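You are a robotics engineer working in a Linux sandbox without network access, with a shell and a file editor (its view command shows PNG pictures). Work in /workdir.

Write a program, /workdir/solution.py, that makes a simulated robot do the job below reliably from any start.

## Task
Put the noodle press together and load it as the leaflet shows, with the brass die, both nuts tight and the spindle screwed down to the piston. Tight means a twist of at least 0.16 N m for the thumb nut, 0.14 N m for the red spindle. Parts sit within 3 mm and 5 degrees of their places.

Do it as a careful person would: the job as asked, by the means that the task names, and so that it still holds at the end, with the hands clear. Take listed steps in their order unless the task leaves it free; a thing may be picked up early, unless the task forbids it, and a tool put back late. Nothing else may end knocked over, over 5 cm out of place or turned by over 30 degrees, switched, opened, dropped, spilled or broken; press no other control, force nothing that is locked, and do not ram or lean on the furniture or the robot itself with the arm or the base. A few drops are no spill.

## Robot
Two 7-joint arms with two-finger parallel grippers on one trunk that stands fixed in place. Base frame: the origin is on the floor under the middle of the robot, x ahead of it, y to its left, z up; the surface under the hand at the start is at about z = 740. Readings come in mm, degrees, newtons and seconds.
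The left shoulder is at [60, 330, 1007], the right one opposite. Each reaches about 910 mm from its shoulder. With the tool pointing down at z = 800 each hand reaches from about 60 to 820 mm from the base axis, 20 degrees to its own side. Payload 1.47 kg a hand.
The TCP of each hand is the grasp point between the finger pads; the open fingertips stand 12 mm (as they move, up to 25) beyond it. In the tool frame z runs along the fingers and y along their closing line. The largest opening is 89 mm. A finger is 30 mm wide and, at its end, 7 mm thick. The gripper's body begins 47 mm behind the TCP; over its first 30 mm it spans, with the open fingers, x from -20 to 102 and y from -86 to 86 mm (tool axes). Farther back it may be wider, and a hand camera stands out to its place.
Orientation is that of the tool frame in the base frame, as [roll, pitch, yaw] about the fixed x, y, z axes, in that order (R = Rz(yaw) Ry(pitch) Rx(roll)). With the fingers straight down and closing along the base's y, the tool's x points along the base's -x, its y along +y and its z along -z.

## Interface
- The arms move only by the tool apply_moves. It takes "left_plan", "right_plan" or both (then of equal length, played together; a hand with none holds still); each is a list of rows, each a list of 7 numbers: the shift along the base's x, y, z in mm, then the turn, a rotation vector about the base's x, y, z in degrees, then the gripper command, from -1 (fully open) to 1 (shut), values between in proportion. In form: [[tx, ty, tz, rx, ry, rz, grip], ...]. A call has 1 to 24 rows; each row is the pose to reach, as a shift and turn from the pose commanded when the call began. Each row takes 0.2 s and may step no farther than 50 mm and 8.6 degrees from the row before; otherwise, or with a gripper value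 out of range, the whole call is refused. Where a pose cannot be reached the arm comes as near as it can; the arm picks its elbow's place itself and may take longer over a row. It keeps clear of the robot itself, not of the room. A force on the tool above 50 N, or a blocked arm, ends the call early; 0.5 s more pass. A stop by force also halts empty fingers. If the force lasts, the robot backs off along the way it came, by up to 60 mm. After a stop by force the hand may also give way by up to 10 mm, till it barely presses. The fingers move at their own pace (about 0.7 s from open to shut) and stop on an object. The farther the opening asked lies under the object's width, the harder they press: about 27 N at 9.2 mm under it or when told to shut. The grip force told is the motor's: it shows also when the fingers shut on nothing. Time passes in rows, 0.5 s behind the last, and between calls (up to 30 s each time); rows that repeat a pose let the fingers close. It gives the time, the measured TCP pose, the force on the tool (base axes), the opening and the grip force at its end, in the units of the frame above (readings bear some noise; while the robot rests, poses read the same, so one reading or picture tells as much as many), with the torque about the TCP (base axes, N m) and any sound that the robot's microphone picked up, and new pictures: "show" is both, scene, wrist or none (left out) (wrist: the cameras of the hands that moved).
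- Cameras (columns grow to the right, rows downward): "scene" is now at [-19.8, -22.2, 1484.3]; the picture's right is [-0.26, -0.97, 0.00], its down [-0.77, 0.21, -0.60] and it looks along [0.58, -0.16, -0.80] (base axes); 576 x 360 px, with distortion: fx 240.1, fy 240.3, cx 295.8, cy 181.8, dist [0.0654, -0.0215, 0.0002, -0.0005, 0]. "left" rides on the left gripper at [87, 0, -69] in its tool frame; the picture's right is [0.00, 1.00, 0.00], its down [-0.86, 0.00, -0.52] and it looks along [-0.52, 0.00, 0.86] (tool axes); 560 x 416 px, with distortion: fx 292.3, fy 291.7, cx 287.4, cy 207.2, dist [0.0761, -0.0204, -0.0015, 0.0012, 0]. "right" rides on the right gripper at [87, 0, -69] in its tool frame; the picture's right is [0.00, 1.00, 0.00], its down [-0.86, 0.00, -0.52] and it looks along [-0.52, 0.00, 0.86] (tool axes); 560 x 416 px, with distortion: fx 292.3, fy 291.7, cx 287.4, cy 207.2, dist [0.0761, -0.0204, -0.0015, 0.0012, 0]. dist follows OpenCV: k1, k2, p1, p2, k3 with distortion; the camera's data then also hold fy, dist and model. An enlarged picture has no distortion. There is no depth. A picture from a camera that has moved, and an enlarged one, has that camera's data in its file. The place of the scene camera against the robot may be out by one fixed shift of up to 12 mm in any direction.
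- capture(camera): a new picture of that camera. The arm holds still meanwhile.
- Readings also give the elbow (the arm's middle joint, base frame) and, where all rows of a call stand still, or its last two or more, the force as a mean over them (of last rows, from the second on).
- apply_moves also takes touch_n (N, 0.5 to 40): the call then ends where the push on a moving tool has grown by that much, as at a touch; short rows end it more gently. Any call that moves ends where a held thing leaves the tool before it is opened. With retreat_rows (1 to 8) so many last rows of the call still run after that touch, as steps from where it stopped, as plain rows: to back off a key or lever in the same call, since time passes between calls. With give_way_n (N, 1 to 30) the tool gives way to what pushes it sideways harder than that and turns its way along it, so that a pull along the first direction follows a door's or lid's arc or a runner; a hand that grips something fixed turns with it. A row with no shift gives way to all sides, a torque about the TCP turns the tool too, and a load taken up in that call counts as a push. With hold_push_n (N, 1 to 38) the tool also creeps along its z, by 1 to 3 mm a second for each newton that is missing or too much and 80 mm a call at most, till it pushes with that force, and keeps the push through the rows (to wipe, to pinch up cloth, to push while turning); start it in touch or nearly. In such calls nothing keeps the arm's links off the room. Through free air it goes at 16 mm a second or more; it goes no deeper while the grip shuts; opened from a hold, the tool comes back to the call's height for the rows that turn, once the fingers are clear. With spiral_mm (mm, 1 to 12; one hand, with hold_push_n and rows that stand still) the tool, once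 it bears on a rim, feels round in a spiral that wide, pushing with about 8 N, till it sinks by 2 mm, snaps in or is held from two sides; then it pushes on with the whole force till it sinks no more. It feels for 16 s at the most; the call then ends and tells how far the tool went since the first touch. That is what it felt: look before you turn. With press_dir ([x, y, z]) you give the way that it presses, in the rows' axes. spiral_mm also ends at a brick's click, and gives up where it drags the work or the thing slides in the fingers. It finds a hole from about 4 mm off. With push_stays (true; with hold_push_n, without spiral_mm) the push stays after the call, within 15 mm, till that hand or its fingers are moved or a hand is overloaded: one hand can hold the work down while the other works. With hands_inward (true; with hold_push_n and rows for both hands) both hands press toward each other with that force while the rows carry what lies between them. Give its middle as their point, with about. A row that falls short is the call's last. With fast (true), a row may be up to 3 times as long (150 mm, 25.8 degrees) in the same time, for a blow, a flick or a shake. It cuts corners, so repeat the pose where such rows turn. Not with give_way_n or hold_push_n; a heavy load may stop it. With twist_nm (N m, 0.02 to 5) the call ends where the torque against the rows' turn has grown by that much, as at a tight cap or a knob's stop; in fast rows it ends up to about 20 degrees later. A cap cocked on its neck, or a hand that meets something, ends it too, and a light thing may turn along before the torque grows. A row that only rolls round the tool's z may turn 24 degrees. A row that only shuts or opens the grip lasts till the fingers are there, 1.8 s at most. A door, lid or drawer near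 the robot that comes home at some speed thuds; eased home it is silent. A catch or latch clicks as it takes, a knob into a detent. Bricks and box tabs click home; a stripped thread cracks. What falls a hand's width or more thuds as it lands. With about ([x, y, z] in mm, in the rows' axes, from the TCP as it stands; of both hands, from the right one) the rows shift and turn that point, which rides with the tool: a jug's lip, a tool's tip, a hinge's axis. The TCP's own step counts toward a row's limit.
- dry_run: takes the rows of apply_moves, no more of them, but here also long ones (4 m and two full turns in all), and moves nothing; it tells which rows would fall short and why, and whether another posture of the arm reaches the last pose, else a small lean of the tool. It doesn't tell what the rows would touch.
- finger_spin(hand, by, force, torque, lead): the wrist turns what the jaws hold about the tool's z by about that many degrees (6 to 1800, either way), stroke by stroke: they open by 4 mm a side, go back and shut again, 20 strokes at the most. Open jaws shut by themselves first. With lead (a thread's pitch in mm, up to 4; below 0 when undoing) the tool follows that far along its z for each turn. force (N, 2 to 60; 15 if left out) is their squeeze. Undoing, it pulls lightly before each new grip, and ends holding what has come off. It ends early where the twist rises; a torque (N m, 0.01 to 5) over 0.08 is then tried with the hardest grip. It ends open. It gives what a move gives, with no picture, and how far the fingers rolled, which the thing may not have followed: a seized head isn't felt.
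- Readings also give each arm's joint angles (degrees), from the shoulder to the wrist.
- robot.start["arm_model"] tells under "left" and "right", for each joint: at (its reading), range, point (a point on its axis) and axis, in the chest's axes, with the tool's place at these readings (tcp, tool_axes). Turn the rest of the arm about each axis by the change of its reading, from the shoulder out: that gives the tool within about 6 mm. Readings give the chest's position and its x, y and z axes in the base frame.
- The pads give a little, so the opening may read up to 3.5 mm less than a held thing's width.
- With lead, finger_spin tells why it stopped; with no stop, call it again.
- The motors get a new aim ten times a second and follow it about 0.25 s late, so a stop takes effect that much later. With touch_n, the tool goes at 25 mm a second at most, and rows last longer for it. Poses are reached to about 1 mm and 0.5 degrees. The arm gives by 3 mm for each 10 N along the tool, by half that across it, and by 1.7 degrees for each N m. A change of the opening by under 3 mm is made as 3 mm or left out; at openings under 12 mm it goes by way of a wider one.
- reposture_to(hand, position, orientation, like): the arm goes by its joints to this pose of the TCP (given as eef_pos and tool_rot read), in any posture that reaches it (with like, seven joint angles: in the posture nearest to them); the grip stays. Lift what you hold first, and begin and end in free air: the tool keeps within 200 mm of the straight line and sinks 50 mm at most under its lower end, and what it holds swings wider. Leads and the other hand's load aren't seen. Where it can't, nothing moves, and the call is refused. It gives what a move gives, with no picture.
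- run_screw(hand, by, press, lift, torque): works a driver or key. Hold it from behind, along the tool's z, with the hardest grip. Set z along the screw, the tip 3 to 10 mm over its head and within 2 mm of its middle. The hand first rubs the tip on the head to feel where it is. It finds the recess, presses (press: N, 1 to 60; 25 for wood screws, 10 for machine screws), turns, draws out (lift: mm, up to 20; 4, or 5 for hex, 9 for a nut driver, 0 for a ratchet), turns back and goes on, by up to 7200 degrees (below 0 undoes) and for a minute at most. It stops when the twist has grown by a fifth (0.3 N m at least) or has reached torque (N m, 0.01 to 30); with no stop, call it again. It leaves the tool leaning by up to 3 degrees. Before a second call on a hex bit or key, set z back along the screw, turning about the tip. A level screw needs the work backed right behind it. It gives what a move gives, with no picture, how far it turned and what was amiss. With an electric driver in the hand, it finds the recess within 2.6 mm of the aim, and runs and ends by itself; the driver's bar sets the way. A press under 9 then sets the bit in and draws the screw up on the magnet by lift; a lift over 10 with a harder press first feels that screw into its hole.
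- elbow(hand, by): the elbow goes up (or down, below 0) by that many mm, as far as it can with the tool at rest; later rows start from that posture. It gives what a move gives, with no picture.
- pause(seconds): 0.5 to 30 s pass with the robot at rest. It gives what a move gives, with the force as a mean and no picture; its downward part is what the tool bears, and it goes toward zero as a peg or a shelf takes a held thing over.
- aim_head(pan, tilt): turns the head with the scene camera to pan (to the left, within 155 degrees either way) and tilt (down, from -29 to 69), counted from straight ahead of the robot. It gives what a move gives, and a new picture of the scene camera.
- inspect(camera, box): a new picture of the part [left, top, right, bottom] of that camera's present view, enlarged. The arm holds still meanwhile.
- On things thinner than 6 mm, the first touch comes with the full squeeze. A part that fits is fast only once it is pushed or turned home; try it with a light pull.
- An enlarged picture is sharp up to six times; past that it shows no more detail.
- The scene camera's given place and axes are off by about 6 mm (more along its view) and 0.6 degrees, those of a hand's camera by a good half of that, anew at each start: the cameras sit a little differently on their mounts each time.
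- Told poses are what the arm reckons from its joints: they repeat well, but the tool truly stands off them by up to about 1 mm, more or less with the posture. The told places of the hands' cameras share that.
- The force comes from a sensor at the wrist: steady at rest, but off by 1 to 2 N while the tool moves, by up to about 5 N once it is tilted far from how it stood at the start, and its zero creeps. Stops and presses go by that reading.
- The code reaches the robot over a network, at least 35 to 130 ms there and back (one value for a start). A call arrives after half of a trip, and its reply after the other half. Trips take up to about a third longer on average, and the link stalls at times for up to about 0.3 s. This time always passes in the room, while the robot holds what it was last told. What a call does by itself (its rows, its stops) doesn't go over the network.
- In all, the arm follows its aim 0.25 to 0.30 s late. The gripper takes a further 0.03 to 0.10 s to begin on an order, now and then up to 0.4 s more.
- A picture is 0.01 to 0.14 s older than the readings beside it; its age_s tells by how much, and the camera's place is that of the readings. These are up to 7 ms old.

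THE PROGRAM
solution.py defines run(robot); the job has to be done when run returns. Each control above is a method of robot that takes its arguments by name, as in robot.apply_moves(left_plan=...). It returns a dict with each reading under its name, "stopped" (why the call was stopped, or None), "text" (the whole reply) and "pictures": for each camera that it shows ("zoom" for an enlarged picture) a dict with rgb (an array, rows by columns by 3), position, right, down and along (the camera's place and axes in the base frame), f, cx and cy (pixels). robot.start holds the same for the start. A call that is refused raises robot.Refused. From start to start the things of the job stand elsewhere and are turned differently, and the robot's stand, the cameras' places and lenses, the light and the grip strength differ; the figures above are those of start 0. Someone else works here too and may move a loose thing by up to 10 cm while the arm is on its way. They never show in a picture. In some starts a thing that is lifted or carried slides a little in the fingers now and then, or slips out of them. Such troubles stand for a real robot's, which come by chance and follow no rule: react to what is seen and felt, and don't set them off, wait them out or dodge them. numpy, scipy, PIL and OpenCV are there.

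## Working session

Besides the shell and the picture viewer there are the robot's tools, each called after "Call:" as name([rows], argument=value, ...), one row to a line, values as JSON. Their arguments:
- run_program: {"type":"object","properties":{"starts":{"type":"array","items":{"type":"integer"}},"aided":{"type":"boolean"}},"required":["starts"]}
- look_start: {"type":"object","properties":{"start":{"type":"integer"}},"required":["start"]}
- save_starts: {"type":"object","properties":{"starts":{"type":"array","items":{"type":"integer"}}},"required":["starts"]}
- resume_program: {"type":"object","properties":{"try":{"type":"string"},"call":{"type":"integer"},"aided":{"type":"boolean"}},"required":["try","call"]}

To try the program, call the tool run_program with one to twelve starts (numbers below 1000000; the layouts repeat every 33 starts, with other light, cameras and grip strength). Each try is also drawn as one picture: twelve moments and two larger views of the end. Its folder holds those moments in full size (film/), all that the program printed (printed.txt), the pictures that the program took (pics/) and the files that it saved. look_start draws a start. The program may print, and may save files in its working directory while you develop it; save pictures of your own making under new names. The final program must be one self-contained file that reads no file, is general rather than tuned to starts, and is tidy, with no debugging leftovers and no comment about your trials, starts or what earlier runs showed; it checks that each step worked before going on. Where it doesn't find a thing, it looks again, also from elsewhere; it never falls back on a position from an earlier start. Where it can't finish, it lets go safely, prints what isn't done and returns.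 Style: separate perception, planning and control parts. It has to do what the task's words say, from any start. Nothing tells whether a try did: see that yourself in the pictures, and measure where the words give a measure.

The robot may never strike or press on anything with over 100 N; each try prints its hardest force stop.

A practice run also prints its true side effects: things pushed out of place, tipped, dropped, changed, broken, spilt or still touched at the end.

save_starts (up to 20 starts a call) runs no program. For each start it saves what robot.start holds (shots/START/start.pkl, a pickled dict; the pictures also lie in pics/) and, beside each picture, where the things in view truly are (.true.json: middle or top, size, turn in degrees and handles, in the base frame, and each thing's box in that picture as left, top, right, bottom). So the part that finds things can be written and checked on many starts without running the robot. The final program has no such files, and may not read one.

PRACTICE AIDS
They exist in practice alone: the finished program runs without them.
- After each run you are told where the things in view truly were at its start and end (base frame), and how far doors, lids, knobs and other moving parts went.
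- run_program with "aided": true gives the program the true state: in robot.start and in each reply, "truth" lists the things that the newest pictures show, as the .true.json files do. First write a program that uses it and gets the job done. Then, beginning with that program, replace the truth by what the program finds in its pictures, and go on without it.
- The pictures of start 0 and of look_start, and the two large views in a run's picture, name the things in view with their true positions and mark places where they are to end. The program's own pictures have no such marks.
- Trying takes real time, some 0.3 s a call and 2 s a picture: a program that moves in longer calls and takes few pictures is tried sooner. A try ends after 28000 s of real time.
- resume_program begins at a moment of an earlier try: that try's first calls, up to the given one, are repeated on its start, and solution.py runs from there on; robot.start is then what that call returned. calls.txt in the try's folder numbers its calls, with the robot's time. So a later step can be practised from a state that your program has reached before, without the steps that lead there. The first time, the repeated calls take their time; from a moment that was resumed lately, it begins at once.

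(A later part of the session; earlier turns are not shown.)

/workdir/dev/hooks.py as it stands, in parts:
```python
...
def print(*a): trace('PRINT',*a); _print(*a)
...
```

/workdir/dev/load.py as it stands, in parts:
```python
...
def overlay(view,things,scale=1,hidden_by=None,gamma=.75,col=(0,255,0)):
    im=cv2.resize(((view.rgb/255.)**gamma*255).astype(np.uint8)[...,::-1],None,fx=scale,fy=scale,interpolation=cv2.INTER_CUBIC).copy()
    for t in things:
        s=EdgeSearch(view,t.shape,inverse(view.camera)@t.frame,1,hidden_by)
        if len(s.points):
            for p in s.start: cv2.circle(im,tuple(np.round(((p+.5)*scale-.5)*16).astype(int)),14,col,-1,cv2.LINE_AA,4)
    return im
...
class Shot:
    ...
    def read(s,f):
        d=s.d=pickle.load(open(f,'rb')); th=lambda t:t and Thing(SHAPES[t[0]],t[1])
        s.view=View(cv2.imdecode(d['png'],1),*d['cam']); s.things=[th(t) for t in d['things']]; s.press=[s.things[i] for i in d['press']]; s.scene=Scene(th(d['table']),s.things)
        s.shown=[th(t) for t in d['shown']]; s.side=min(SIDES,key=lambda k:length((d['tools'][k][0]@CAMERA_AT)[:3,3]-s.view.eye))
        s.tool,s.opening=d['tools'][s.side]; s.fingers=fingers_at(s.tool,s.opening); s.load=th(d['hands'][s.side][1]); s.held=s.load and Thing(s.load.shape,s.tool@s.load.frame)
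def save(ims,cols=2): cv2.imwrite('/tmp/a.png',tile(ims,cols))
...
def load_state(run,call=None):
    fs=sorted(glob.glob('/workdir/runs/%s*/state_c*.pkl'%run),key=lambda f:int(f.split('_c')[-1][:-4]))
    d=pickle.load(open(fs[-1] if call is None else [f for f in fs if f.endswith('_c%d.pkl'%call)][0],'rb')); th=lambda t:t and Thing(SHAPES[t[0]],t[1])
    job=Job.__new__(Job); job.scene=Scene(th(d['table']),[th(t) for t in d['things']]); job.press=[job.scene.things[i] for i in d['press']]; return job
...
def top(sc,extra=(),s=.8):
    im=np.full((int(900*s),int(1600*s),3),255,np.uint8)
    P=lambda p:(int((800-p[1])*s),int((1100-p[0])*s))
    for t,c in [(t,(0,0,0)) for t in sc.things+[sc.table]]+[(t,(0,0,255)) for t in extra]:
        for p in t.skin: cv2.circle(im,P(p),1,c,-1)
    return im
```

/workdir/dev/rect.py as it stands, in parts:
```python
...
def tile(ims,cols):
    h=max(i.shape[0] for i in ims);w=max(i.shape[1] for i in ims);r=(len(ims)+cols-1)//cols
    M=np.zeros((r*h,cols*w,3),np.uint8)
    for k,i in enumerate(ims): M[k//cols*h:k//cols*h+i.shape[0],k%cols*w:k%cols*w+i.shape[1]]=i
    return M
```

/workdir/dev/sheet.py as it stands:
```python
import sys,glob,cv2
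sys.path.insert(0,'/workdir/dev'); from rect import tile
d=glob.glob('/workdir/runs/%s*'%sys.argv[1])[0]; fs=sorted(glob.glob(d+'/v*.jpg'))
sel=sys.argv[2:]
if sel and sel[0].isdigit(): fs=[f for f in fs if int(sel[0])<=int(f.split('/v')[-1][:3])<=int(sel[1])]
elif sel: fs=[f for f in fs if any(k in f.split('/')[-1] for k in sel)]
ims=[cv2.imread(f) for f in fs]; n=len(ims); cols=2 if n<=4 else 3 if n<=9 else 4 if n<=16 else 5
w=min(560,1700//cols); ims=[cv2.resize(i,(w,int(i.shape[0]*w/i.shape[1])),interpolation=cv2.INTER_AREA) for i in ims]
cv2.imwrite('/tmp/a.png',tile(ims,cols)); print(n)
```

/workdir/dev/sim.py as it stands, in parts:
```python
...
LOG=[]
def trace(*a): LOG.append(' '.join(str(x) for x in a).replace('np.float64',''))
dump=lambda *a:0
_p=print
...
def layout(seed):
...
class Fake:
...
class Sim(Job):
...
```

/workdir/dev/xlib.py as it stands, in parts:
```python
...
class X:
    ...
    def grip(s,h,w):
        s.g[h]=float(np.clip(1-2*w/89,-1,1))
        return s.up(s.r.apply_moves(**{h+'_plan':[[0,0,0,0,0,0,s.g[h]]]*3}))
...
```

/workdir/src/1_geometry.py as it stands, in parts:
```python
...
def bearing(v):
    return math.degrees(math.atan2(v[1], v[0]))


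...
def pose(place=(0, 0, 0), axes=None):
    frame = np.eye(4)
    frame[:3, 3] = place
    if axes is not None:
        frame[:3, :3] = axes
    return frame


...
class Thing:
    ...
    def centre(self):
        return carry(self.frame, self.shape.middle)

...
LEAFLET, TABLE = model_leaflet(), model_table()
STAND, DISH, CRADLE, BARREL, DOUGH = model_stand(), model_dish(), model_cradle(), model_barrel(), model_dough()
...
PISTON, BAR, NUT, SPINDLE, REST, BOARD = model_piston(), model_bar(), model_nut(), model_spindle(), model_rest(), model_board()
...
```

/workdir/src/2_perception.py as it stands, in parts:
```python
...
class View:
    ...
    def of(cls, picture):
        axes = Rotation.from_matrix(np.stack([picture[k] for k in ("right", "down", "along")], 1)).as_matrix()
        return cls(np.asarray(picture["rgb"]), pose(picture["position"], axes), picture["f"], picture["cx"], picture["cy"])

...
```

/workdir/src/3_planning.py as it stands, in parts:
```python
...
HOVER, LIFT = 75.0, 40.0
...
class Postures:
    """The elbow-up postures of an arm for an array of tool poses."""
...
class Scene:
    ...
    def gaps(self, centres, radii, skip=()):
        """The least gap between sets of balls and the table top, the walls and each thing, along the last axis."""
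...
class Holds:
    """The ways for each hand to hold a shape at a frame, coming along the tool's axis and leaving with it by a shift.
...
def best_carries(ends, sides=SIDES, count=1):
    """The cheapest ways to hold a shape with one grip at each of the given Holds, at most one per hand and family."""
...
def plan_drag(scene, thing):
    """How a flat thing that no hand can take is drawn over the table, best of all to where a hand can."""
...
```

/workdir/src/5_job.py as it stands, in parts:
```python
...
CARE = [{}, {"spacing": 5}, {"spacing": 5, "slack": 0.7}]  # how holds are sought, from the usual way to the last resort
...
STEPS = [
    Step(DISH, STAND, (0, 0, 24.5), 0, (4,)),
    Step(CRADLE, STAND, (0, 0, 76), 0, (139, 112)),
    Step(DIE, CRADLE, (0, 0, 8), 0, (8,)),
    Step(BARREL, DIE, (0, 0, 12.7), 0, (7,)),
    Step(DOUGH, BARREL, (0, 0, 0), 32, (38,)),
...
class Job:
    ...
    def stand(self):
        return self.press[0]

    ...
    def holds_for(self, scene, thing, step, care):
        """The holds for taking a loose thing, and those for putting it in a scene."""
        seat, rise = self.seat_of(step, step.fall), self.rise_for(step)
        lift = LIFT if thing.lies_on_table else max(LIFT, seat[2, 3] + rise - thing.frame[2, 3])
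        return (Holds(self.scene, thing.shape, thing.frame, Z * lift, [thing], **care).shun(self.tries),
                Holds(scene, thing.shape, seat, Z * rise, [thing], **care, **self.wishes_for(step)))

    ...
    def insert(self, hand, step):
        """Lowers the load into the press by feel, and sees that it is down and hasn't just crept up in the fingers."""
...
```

View /tmp/a.png

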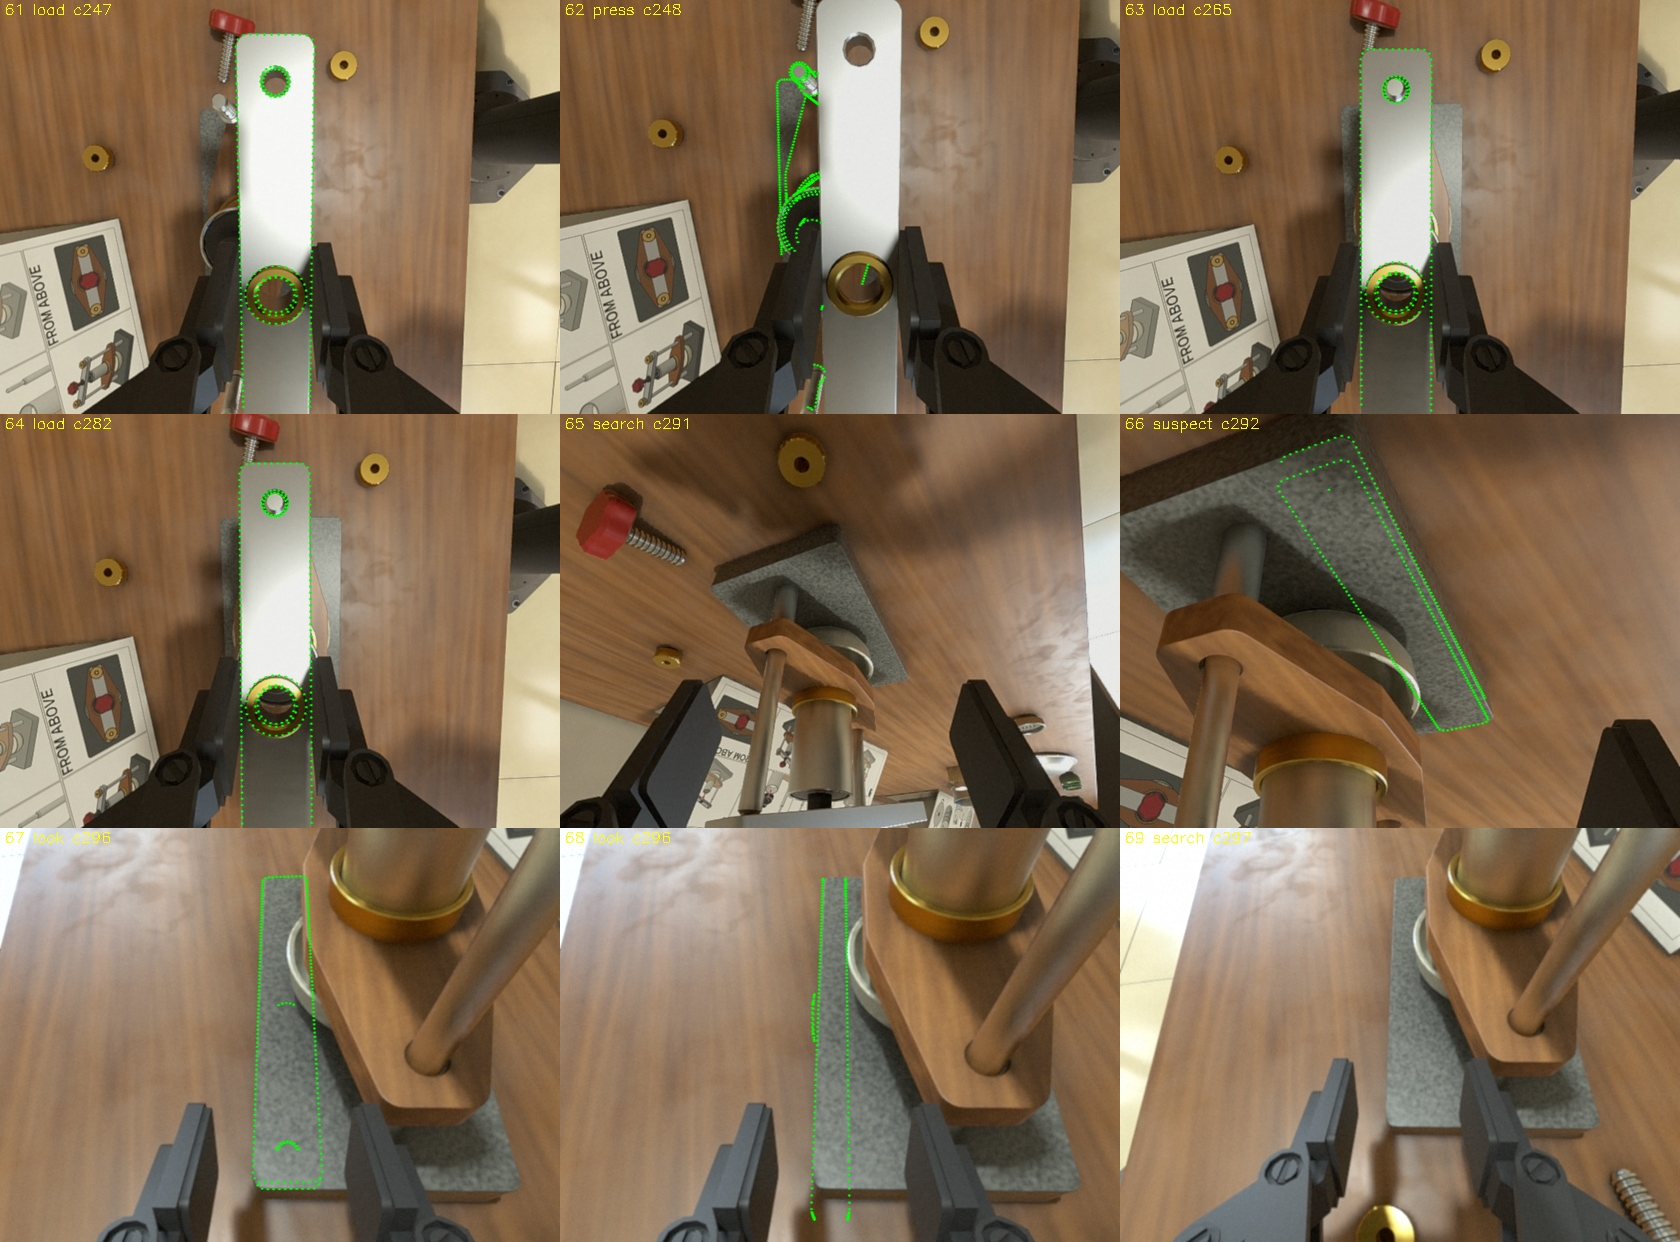

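```bash
cd /workdir && echo 45; grep -v " J " runs/034_start45/log.txt | grep -B42 -A14 -m1 "without coming" | grep -v "err \[" | cut -c1-130 | awk '!/stroke [0-9]/ || NR%4==0'; grep -v " J " runs/034_start45/log.txt | grep -B22 -m1 "caught on one" | cut -c1-130; echo 5;  grep -v " J " runs/034_start5/log.txt | grep -B22 -A14 -m1 "catch its" | grep -v "err \["| cut -c1-130; ls runs/034_start46/v0[56]*look.jpg | head -3
```

```text
45
[584 1000s]    creep 36 [ 3.62 -0.69 -0.21] twist 0.12
[585 1001s]    creep 38 [ 0.06  0.83 -0.11] twist 0.05
[595 1018s]    stroke 89 z 974.40 [ 1.59 -0.09  0.1 ] twist 0.05
[612 1044s]    creep 3 [ 2.73 -0.57 -0.21] twist 0.21
[613 1045s]    creep 4 [ 0.55  0.14 -0.  ] twist 0.18
[614 1046s]    creep 6 [ 2.68 -0.44 -0.1 ] twist 0.16
[615 1047s]    creep 8 [ 1.01  0.29 -0.11] twist 0.08
[616 1048s]    creep 10 [1.04 0.01 0.19] twist 0.12
[617 1049s]    creep 12 [ 0.78 -0.17 -0.  ] twist 0.12
[618 1050s]    creep 14 [ 1.01  0.24 -0.  ] twist 0.11
[619 1052s]    creep 16 [ 0.84  0.36 -0.  ] twist 0.06
[629 1067s]    stroke 1 z 974.50 [2.8  0.01 0.09] twist 0.06
[630 1068s]    creep 3 [ 3.11 -0.47 -0.01] twist 0.24
[631 1069s]    creep 4 [ 2.82 -0.66 -0.01] twist 0.24
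[632 1070s]    creep 5 [ 3.23 -0.45 -0.  ] twist 0.23
[633 1071s]    creep 6 [-0.16  0.16  0.09] twist 0.21
[634 1072s]    creep 7 [ 1.04 -0.33 -0.01] twist 0.22
[635 1073s]    creep 8 [ 1.05 -0.62 -0.  ] twist 0.15
[636 1074s]    creep 10 [-0.03 -0.19  0.3 ] twist 0.20
[637 1075s]    creep 11 [ 0.18 -0.48  0.2 ] twist 0.14
[638 1076s]    creep 13 [ 0.9  -0.26  0.1 ] twist 0.17
[639 1077s]    creep 15 [ 0.82 -0.54  0.2 ] twist 0.09
[640 1078s]    creep 17 [ 0.64 -0.51  0.1 ] twist 0.11
[641 1079s]    creep 19 [ 0.26 -0.1   0.1 ] twist 0.09
[642 1080s]    creep 21 [-0.02  0.12  0.1 ] twist 0.07
[653 1096s]    creep 3 [ 3.22 -0.77  0.29] twist 0.23
[654 1097s]    creep 4 [ 1.23 -0.46  0.59] twist 0.23
[655 1098s]    creep 5 [0.05 0.25 0.4 ] twist 0.22
[656 1099s]    creep 6 [ 0.76 -0.04  0.1 ] twist 0.18
[657 1100s]    creep 8 [ 1.58 -0.02  0.19] twist 0.15
[658 1101s]    creep 10 [ 1.4  -0.09  0.19] twist 0.08
[659 1102s]    creep 12 [0.23 0.23 0.5 ] twist 0.11
[660 1103s]    creep 14 [ 0.66 -0.05  0.2 ] twist 0.11
[661 1104s]    creep 16 [0.98 0.07 0.3 ] twist 0.06
[678 1134s] PRINT setback: the thumb nut turns without coming tight
[678 1134s] == step 8
[678 1134s] strokes left (0, -37, 0) 90 11.20 travel 0.00
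[681 1136s] press [ 0.33  0.5  -0.21] 0.07 0.64
[682 1136s] on thread [ 0.03 -0.    0.38] 0.92
[687 1145s] closed thumb nut 29.20 20.3 push [-0.8  1.2 -0.2]
[691 1151s]    creep 92 [ 1.43 -2.81 -0.11] twist 0.19
[692 1152s]    creep 93 [ 1.94 -3.22 -0.11] twist 0.19
[693 1153s]    creep 94 [ 1.65 -2.23 -0.01] twist 0.18
[694 1154s]    creep 96 [ 1.38 -2.65  0.09] twist 0.12
[695 1155s]    creep 98 [ 0.11 -1.57  0.2 ] twist 0.01
[711 1180s]    stroke 1 z 974.60 [-0.69  0.51  0.6 ] twist 0.14
[740 1232s]    ease 4.90 [-0.   0.5  3.1] [-0.09 -0.01 -0.02]
[741 1233s]    ease 4.80 [-0.5  0.6  5.4] [-0.1   0.02 -0.03]
[742 1234s]    ease 4.90 [-0.5  0.3  6.6] [-0.13 -0.01 -0.02]
[743 1235s]    ease 4.90 [-0.79  0.3   6.6 ] [-0.11  0.01 -0.02]
[744 1236s]    ease 4.70 [-0.6  0.3  7.5] [-0.16  0.01 -0.04]
[746 1237s]       err [ 2.57 -3.65  1.41]
[746 1237s] load [ 0.49  0.15 -0.24] [ 0.66 -0.18  0.56] 0.55 depth 9.00
[746 1237s] inserted 4.92
[747 1256s]    spiral -3.60
[749 1257s]       err [ 1.45 -3.11 -2.18]
[749 1257s] load [ 0.93 -0.7  -2.03] [-1.31  8.42  1.19] 0.50 depth 9.00
[750 1261s] lower left 2.65
[751 1262s]    ease 2.60 [-0.54  0.55  4.61] [-0.09  0.03 -0.05]
[752 1263s]    ease 2.60 [-0.74  0.65  5.5 ] [-0.11  0.03 -0.05]
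[753 1264s]    ease 2.60 [-0.85  0.55  6.4 ] [-0.12  0.04 -0.05]
[754 1265s]    ease 2.50 [-1.04  0.36  6.4 ] [-0.09  0.02 -0.02]
[755 1266s]    ease 2.50 [-0.74  0.26  7.1 ] [-0.12  0.02 -0.05]
[756 1267s]    ease 2.50 [0.56 0.06 6.9 ] [-0.12 -0.05 -0.03]
[757 1268s]    ease 2.50 [0.36 0.16 7.9 ] [-0.13 -0.03 -0.03]
[759 1269s]       err [ 0.32  0.13 -0.33]
[759 1269s] load [ 1.44  0.11 -3.91] [-10.48   0.96  -9.41] 0.55 depth 12.00
[759 1269s] inserted 4.60
[767 1279s] PRINT setback: the spindle has caught on one side
5
[554 1003s] load [ 0.55 -0.06 -0.06] [ 0.75  0.24 -0.48] 0.76 depth 12.00
[555 1003s] press [ 0.48  0.7  -1.84] -0.52 0.63
[559 1011s] lower left 2.47
[560 1012s]    ease 2.50 [-0.9 -2.   1.8] [0.01 0.05 0.08]
[561 1013s]    ease 2.50 [ 1.01 -0.51  3.5 ] [-0.02  0.09  0.07]
[562 1014s]    ease 2.40 [-0.79 -2.71  4.7 ] [0.02 0.1  0.07]
[563 1015s]    ease 2.40 [ 0.21 -1.01  4.5 ] [0.03 0.09 0.05]
[564 1016s]    ease 2.40 [ 0.21 -1.11  5.5 ] [0.04 0.11 0.06]
[565 1017s]    ease 2.30 [ 0.31 -1.21  6.19] [0.04 0.16 0.1 ]
[566 1018s]    ease 2.30 [0.92 0.58 6.59] [ 0.14 -0.05  0.03]
[567 1019s]    ease 2.30 [-0.98 -1.72  7.29] [ 0.12 -0.05  0.05]
[568 1020s]    ease 2.20 [ 0.12 -0.12  7.99] [ 0.12 -0.01  0.05]
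[570 1021s] load [-1.17  0.17 -1.  ] [ 47.47  -0.96 -28.36] 0.77 depth 12.00
[570 1021s] inserted 1.98
[572 1025s]    first turn 30 999.70 [0.81 1.76 5.79] -0.14
[574 1027s]    pull 999.80 [0.21 1.77 3.39]
[575 1028s]    pull 999.80 [0.41 2.97 3.19]
[576 1029s]    pull 999.90 [0.81 3.77 1.7 ]
[577 1030s]    pull 1000.00 [ 1.31  4.28 -0.2 ]
[578 1031s]    pull 1000.00 [ 1.71  4.58 -1.1 ]
[590 1045s] PRINT setback: the spindle doesn't catch its thread
[590 1045s] == step 9
[595 1049s] load [-0.82 -0.3   0.83] [0.19 0.86 0.15] 0.77 depth 13.00
[597 1054s] load [-9.77  0.12 10.71] [ 0.89  7.76 -0.16] 0.74 depth 8.00
[597 1054s] PRINT setback: the spindle has slid in the fingers
[597 1054s] == step 9
[602 1059s] load [-0.73 -0.1  -2.55] [ 0.26 -4.59  0.24] 0.80 depth 9.00
[607 1072s] load [-0.21 -0.54 -0.19] [-0.31 -0.73 -0.53] 0.80 depth 9.00
[611 1080s] plans spindle [('Carry', (7.7), 'left', (0, 30, 180))]
[616 1092s] look spindle (([ 3.8 , -0.85,  0.24]), 0.8, 2.18, 0.61, 71.3)
runs/034_start46/v053_look.jpg
runs/034_start46/v060_look.jpg
runs/034_start46/v067_look.jpg
```

```bash
cd /workdir && grep -v " J " runs/034_start45/log.txt | awk -F'[][ ]' '$2>=430 && $2<=586' | grep -v "err \[" | cut -c1-120 | awk '!/creep/ || NR%2==0' | head -60;  grep -v " J " runs/034_start45/log.txt | awk -F'[][ ]' '$2>=711 && $2<=739' | cut -c1-130; grep "^\[5\(5[3-9]\|7[0-8]\) " runs/034_start5/log.txt | grep " J " | cut -c1-200 | sed -n '1p;$p'; python3 dev/sheet.py 034_start46 v053_ v054_ v060_ v061_
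```

```text
[435 766s]    stroke 90 z 979.50 [ 0.7 -0.1  2.7] twist -0.02
[443 779s]    stroke 90 z 979.50 [0.5 0.2 0.3] twist -0.03
[451 792s]    stroke 90 z 978.70 [-2.8  1.7  1.6] twist 0.00
[459 805s]    stroke 90 z 978.60 [0.3 0.  0.3] twist -0.04
[467 818s]    stroke 90 z 977.60 [-2.4  0.9  2. ] twist -0.01
[475 830s]    stroke 90 z 977.80 [ 0.4 -0.4  2.5] twist 0.01
[483 844s]    stroke 90 z 977.40 [ 0.5 -0.3  2.8] twist -0.02
[491 856s]    stroke 90 z 976.80 [-2.2  1.1  2.1] twist -0.02
[499 869s]    stroke 90 z 977.40 [ 1.3 -0.   2.8] twist -0.04
[507 882s]    stroke 90 z 977.00 [1.3 0.5 3. ] twist -0.08
[515 894s]    stroke 90 z 975.30 [1.2 0.8 0.1] twist -0.09
[523 907s]    stroke 90 z 975.00 [-2.   1.   0.5] twist -0.06
[531 920s]    stroke 90 z 974.60 [ 1.5 -0.2  2.7] twist -0.07
[539 932s]    stroke 90 z 975.10 [ 1.  -0.1  2.8] twist -0.06
[547 945s]    stroke 90 z 974.40 [ 1.2  0.7 -0. ] twist -0.06
[555 958s]    stroke 90 z 974.20 [-2.6  2.7  1.3] twist -0.07
[563 971s]    stroke 90 z 974.60 [-1.2 -0.7  2.2] twist -0.11
[571 984s]    stroke 90 z 974.30 [2.1 0.4 0.2] twist -0.12
[579 995s]    stroke 28 z 973.90 [-0.31  1.05  0.19] twist -0.01
[580 996s]    creep 30 [ 1.11  0.37 -0.01] twist 0.20
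[582 998s]    creep 32 [1.55 0.18 0.29] twist 0.16
[584 1000s]    creep 36 [ 3.62 -0.69 -0.21] twist 0.12
[711 1180s]    stroke 1 z 974.60 [-0.69  0.51  0.6 ] twist 0.14
[712 1181s]    creep 3 [ 4.32 -0.97 -0.01] twist 0.29
[715 1185s] PRINT the thumb nut is tight at 0.29 N m
[716 1185s] press [0.08 0.11 0.21] -0.08 0.61
[717 1185s] placed thumb nut [ 0.08 -0.11  0.3 ] 0.54 0.92
[717 1185s]       err [-0.25 -0.09  0.52]
[717 1185s] == step 9
[717 1185s] plans spindle [('Carry', (13.2), 'left', (0, 45, 0))]
[721 1197s] look spindle (([-1.27,  0.54,  0.83]), 0.54, 1.61, 0.82, 71.0)
[721 1197s]       err [ 0.3  -0.15  0.23]
[723 1197s]    suspect [ 557.99 -142.05  754.29] 0.48 1.35 (71, 0.55, 1.63, 0.79)
[724 1197s]    suspect [ 560.66 -110.38  772.43] 0.26 0.84 None
[729 1210s] closed spindle 46.40 20.7 push [0. 0. 0.]
[731 1212s]       err [ 0.52  2.51 -2.53]
[731 1212s] load [-3.46  0.17  1.72] [-19.93  -4.22 -22.57] 0.62 depth 9.00
[734 1224s]       err [ 2.45 -3.66  0.73]
[734 1224s] load [-0.51  0.45  0.56] [0.74 0.33 0.61] 0.55 depth 8.00
[735 1224s] press [ 0.02 -0.4   0.23] -0.15 0.57
[739 1231s] lower left 4.89
4
```

View /tmp/a.png

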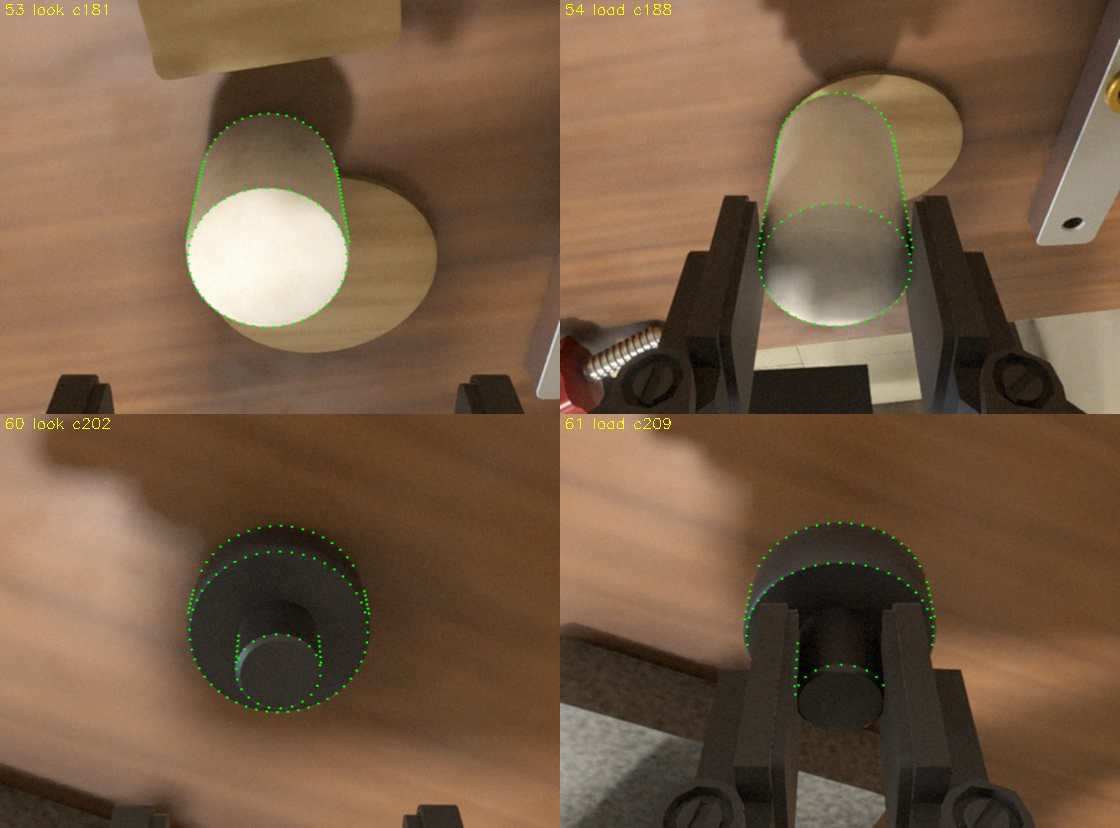

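```bash
cd /workdir && cat > dev/at.py <<'EOF'
"""usage: at.py RUN:call ... -> sheet of the pictures shown at these calls"""
import sys,glob,cv2,pickle
sys.path.insert(0,'/workdir/dev'); from rect import tile
ims=[]
for a in sys.argv[1:]:
    run,calls=a.split(':'); calls=[int(c) for c in calls.split(',')]
    for f in sorted(glob.glob('/workdir/runs/%s/v*.pkl'%run)):
        if pickle.load(open(f,'rb'))['calls'] in calls: ims.append(cv2.imread(f[:-3]+'jpg'))
n=len(ims); cols=2 if n<=4 else 3 if n<=9 else 4 if n<=16 else 5
w=min(560,1700//cols); ims=[cv2.resize(i,(w,int(i.shape[0]*w/i.shape[1])),interpolation=cv2.INTER_AREA) for i in ims]
cv2.imwrite('/tmp/a.png',tile(ims,cols)); print(n)
EOF
python3 dev/at.py 034_start46:223,225 034_start45:721,731,734,682 034_start5:554,555,570
```

```text
9
```

View /tmp/a.png

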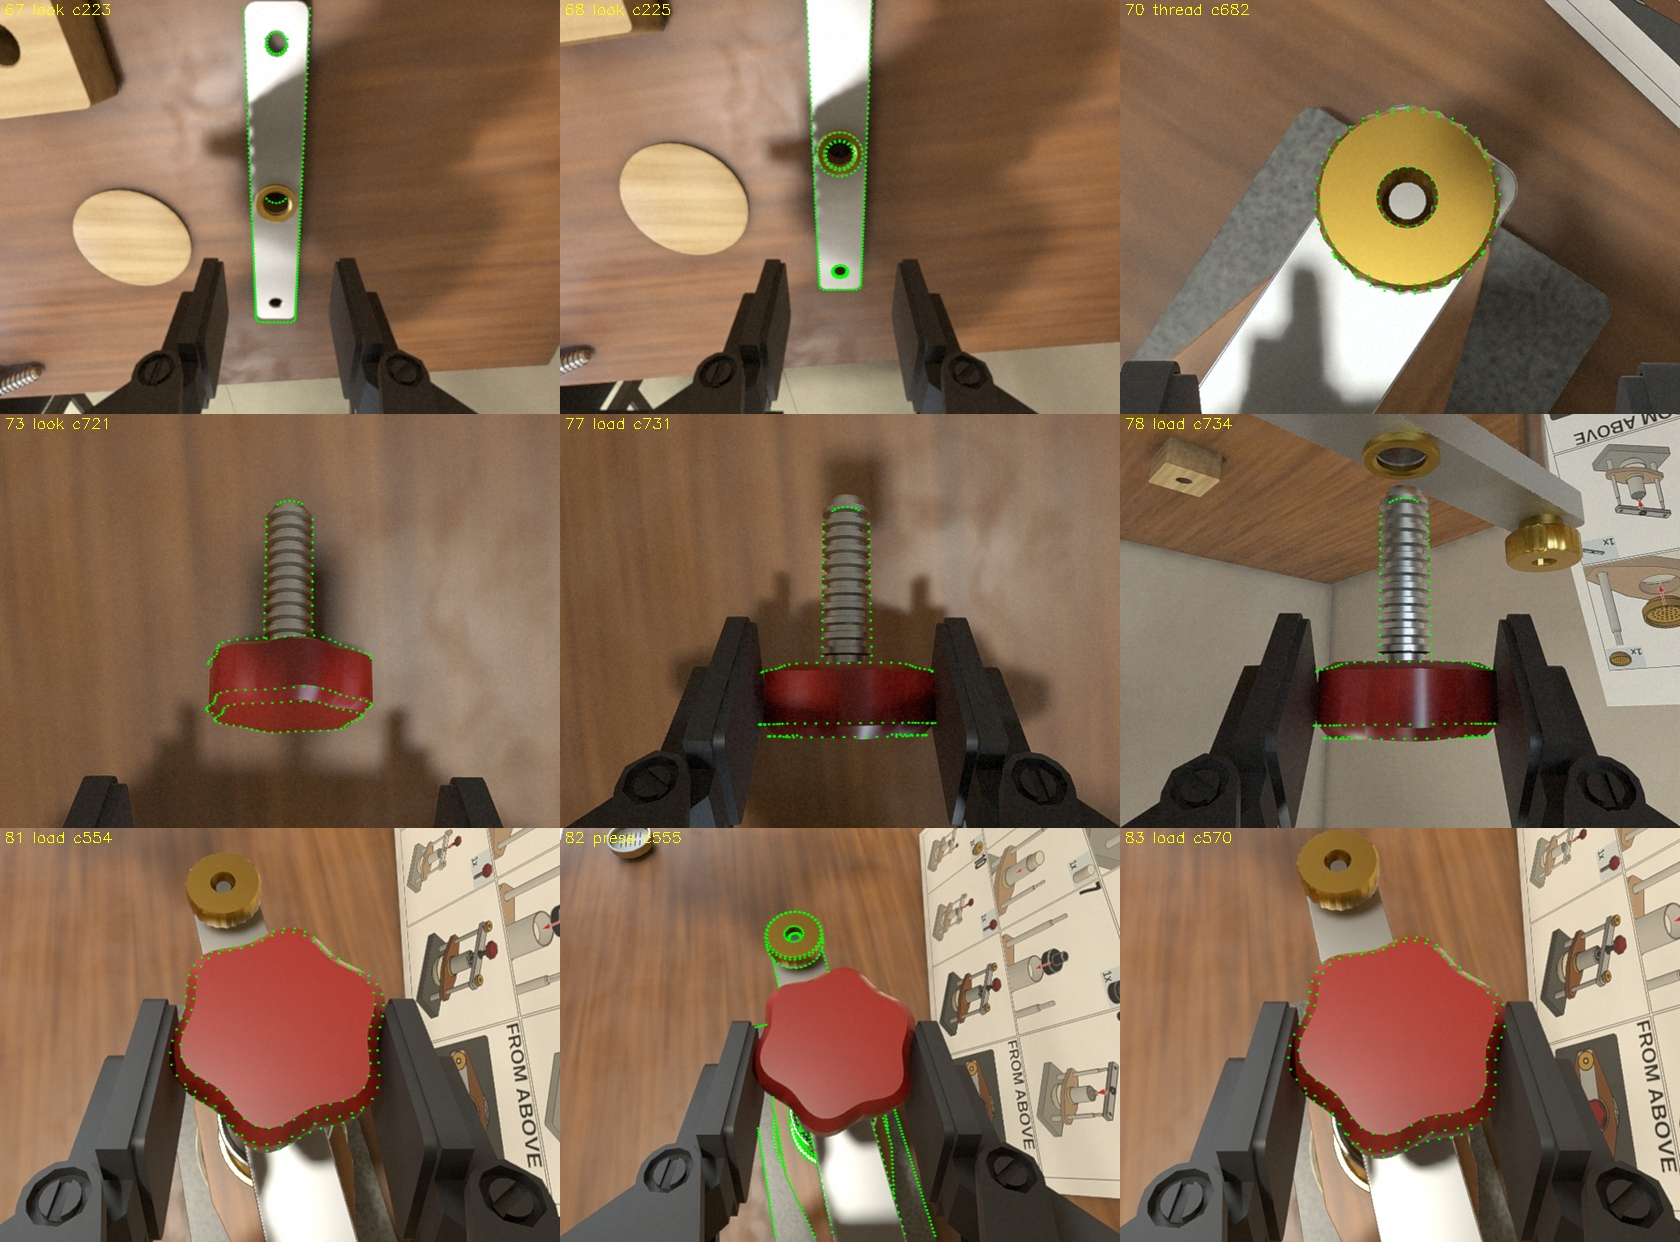

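```bash
cd /workdir && export OMP_NUM_THREADS=1 && cat > dev/g7.py <<'EOF'
exec(open('/workdir/dev/load.py').read())
ims=[]
for n in (55,56,59,60):
    s=Shot('027_start0',n); ims.append(overlay(s.view,[],1))
job=load_state('034_start42',79); sc=job.scene
im=top(sc,s=1.0)[50:650,300:1108]; ims.append(cv2.resize(im,ims[0].shape[1::-1],interpolation=cv2.INTER_AREA))
L=pickle.load(open('/workdir/dev/layouts.pkl','rb'))
print([(t.frame[:3,3],bearing(t.frame[:3,0])) for t in sc.of(LEAFLET)+[sc.table]],[(f[:3,3],bearing(f[:3,0])) for n,f in L[9][1] if n=='leaflet'])
nut=max(sc.of(NUT),key=lambda t:t.centre[0]); print(nut.centre)
for name,skip in (('all',[]),('no leaflet',sc.of(LEAFLET)),('no stand',sc.of(STAND))):
    for care in CARE:
        w=best_carries([Holds(sc,NUT,nut.frame,Z*LIFT,[nut]+skip,**care)])
        if w:
            T=w[0].frames[0]@w[0].grip.frame; P=Postures(w[0].side,T); print(name,care,w[0].cost,w[0].side,w[0].grip.family,T[:3,2],P.reach,P.joints)
        else: print(name,care,None)
print(plan_drag(sc,nut))
save(ims,3)
EOF
python3 dev/g7.py; grep forward runs/034_start9/log.txt; grep -h "leaflet" runs/0*_start9/printed.txt | head -2
```

```text
[(array([818.76, 373.27, 741.14]), 8.653499555423357), (array([783.39,  -1.99, 740.2 ]), 3.617051688837136)] [(array([820.19, 374.25, 740.78]), 8.784366015688)]
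[861.65  93.7  748.45]
all {} None
all {'spacing': 5} None
all {'spacing': 5, 'slack': 0.7} None
no leaflet {} None
no leaflet {'spacing': 5} None
no leaflet {'spacing': 5, 'slack': 0.7} None
no stand {} 8.083905843364 left (0, -37, 0) [ 0.6 -0.  -0.8] 632.3789679056571 [-17.63  72.41   0.    48.85  25.34  25.21 -37.44]
no stand {'spacing': 5} 7.975051333536106 left (0, -37, 0) [ 0.6   0.05 -0.8 ] 636.3000859847417 [-18.42  73.8    0.    45.54  29.34  29.22 -45.22]
no stand {'spacing': 5, 'slack': 0.7} 7.263099356846029 left (0, -30, 0) [ 0.48 -0.13 -0.87] 639.0855713710001 [-16.56  74.55   0.    42.86   1.45  32.61  -2.57]
None
[38 74s] forward thumb nut {} []
[38 74s] forward thumb nut {'spacing': 5} 30.20
[79 166s] forward thumb nut {} []
[79 166s] forward thumb nut {'spacing': 5} []
[79 166s] forward thumb nut {'spacing': 5, 'slack': 0.7} []
```

View /tmp/a.png

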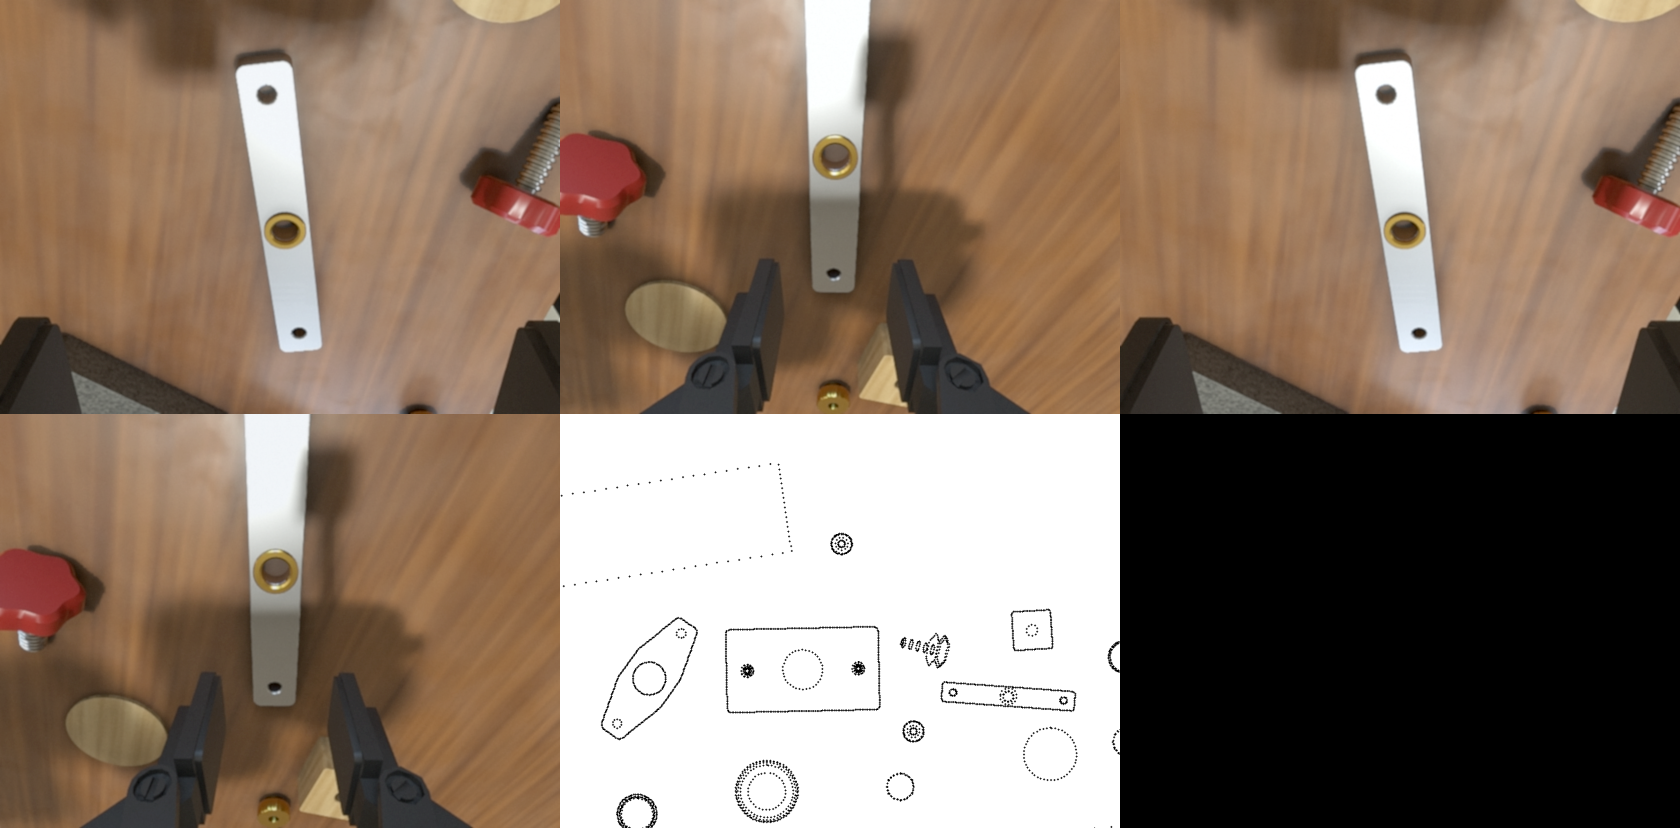

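```bash
cd /workdir && export OMP_NUM_THREADS=1 && cat > dev/g8.py <<'EOF'
import sys; sys.argv=['x']; __name__='x'
exec(open('/workdir/dev/sim.py').read())
job=load_state('034_start42',79); sc=job.scene
nut=max(sc.of(NUT),key=lambda t:t.centre[0]); F=job.stand.frame
for d in (45,80,120,160):
  for ax in (X,-X,Y,-Y):
    job.stand.frame=F@pose(ax*d); r=[]
    for care in CARE:
        w=best_carries([Holds(sc,NUT,nut.frame,Z*LIFT,[nut],**care)]); r.append(w and round(w[0].cost,1))
    _p(d,(F[:3,:3]@ax).round(),r,'room',sc.gaps(job.stand.skin,0.,[job.stand])[1:].min().round())
for seed in (105,113,121):
    job=Sim(Fake()); job.scene=sc=layout(seed); job.press=sc.of(STAND); F=job.stand.frame
    for ax in (0*X,X,-X,Y,-Y):
        job.stand.frame=F@pose(ax*44); r=[]
        for care in CARE:
            w=best_carries(list(job.holds_for(sc,sc.of(CRADLE)[0],STEPS[1],care))[1:]); r.append(w and round(w[0].cost,1))
        _p(seed,job.stand.centre.round(),r)
L=pickle.load(open('/workdir/dev/layouts.pkl','rb'))
_p([(k,*[int(v) for v in f[:2,3]],round(bearing(f[:3,0]))) for k in range(20) for n,f in L[k][1] if n=='stand'])
EOF
python3 dev/g8.py 2>&1 | sed 's/np.float64//g'; ls runs/034_start42/film | head -20; ls runs/034_start42/pics | grep scene | head
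```

```text
45 [-0.  1.  0.] [[], [], []] room -2.0
45 [ 0. -1.  0.] [[], [], []] room 2.0
45 [-1. -0.  0.] [[], [], []] room 27.0
45 [1. 0. 0.] [(10.3), (10.3), (8.1)] room 30.0
80 [-0.  1.  0.] [[], (13.4), (12.7)] room -2.0
80 [ 0. -1.  0.] [[], [], []] room -7.0
80 [-1. -0.  0.] [[], [], (8.6)] room -2.0
80 [1. 0. 0.] [[], [], []] room 19.0
120 [-0.  1.  0.] [(13.4), (12.3), (9.2)] room -2.0
120 [ 0. -1.  0.] [(15.2), (15.2), (13.7)] room -1.0
120 [-1. -0.  0.] [(9.2), (8.5), (7.9)] room -1.0
120 [1. 0. 0.] [[], [], []] room -8.0
160 [-0.  1.  0.] [(8.9), (8.3), (7.9)] room -2.0
160 [ 0. -1.  0.] [(9.1), (8.5), (8.0)] room -5.0
160 [-1. -0.  0.] [(8.4), (8.2), (7.5)] room -1.0
160 [1. 0. 0.] [[], [], []] room -27.0
105 [745. -58. 848.] [[], [], []]
105 [747. -14. 848.] [[], [], []]
105 [ 743. -102.  848.] [[], [], (5.2)]
105 [701. -56. 848.] [(4.0), (4.0), (3.5)]
105 [789. -60. 848.] [[], [], []]
113 [725. -23. 848.] [[], [], (5.4)]
113 [729.  21. 848.] [[], [], []]
113 [721. -67. 848.] [(4.7), (4.7), (4.3)]
113 [681. -19. 848.] [(3.7), (3.7), (3.2)]
113 [768. -27. 848.] [[], [], []]
121 [745. -58. 848.] [[], [], []]
121 [747. -14. 848.] [[], [], []]
121 [ 743. -102.  848.] [[], [], (5.2)]
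121 [701. -56. 848.] [(4.0), (4.0), (3.5)]
121 [789. -60. 848.] [[], [], []]
[(0, 527, -68, -38), (1, 629, -6, -89), (2, 438, 118, -88), (3, 599, -52, -11), (4, 504, -104, -101), (5, 626, 206, 108), (6, 629, 20, 155), (7, 534, 280, -69), (8, 554, -67, -29), (9, 680, 150, 91), (10, 672, 42, -79), (11, 599, 22, -7), (12, 679, 29, -9), (13, 438, -93, -174), (14, 584, -109, -88), (15, 468, -105, 19), (16, 534, 25, -87), (17, 606, 147, -86), (18, 574, -74, 82), (19, 554, 150, -81)]
00_0s.png
01_25s.png
02_72s.png
03_126s.png
04_165s.png
05_236s.png
06_293s.png
07_402s.png
08_499s.png
09_615s.png
10_858s.png
11_908s.png
000_scene.json
000_scene.png
008_scene.json
008_scene.png
040_scene.json
040_scene.png
```

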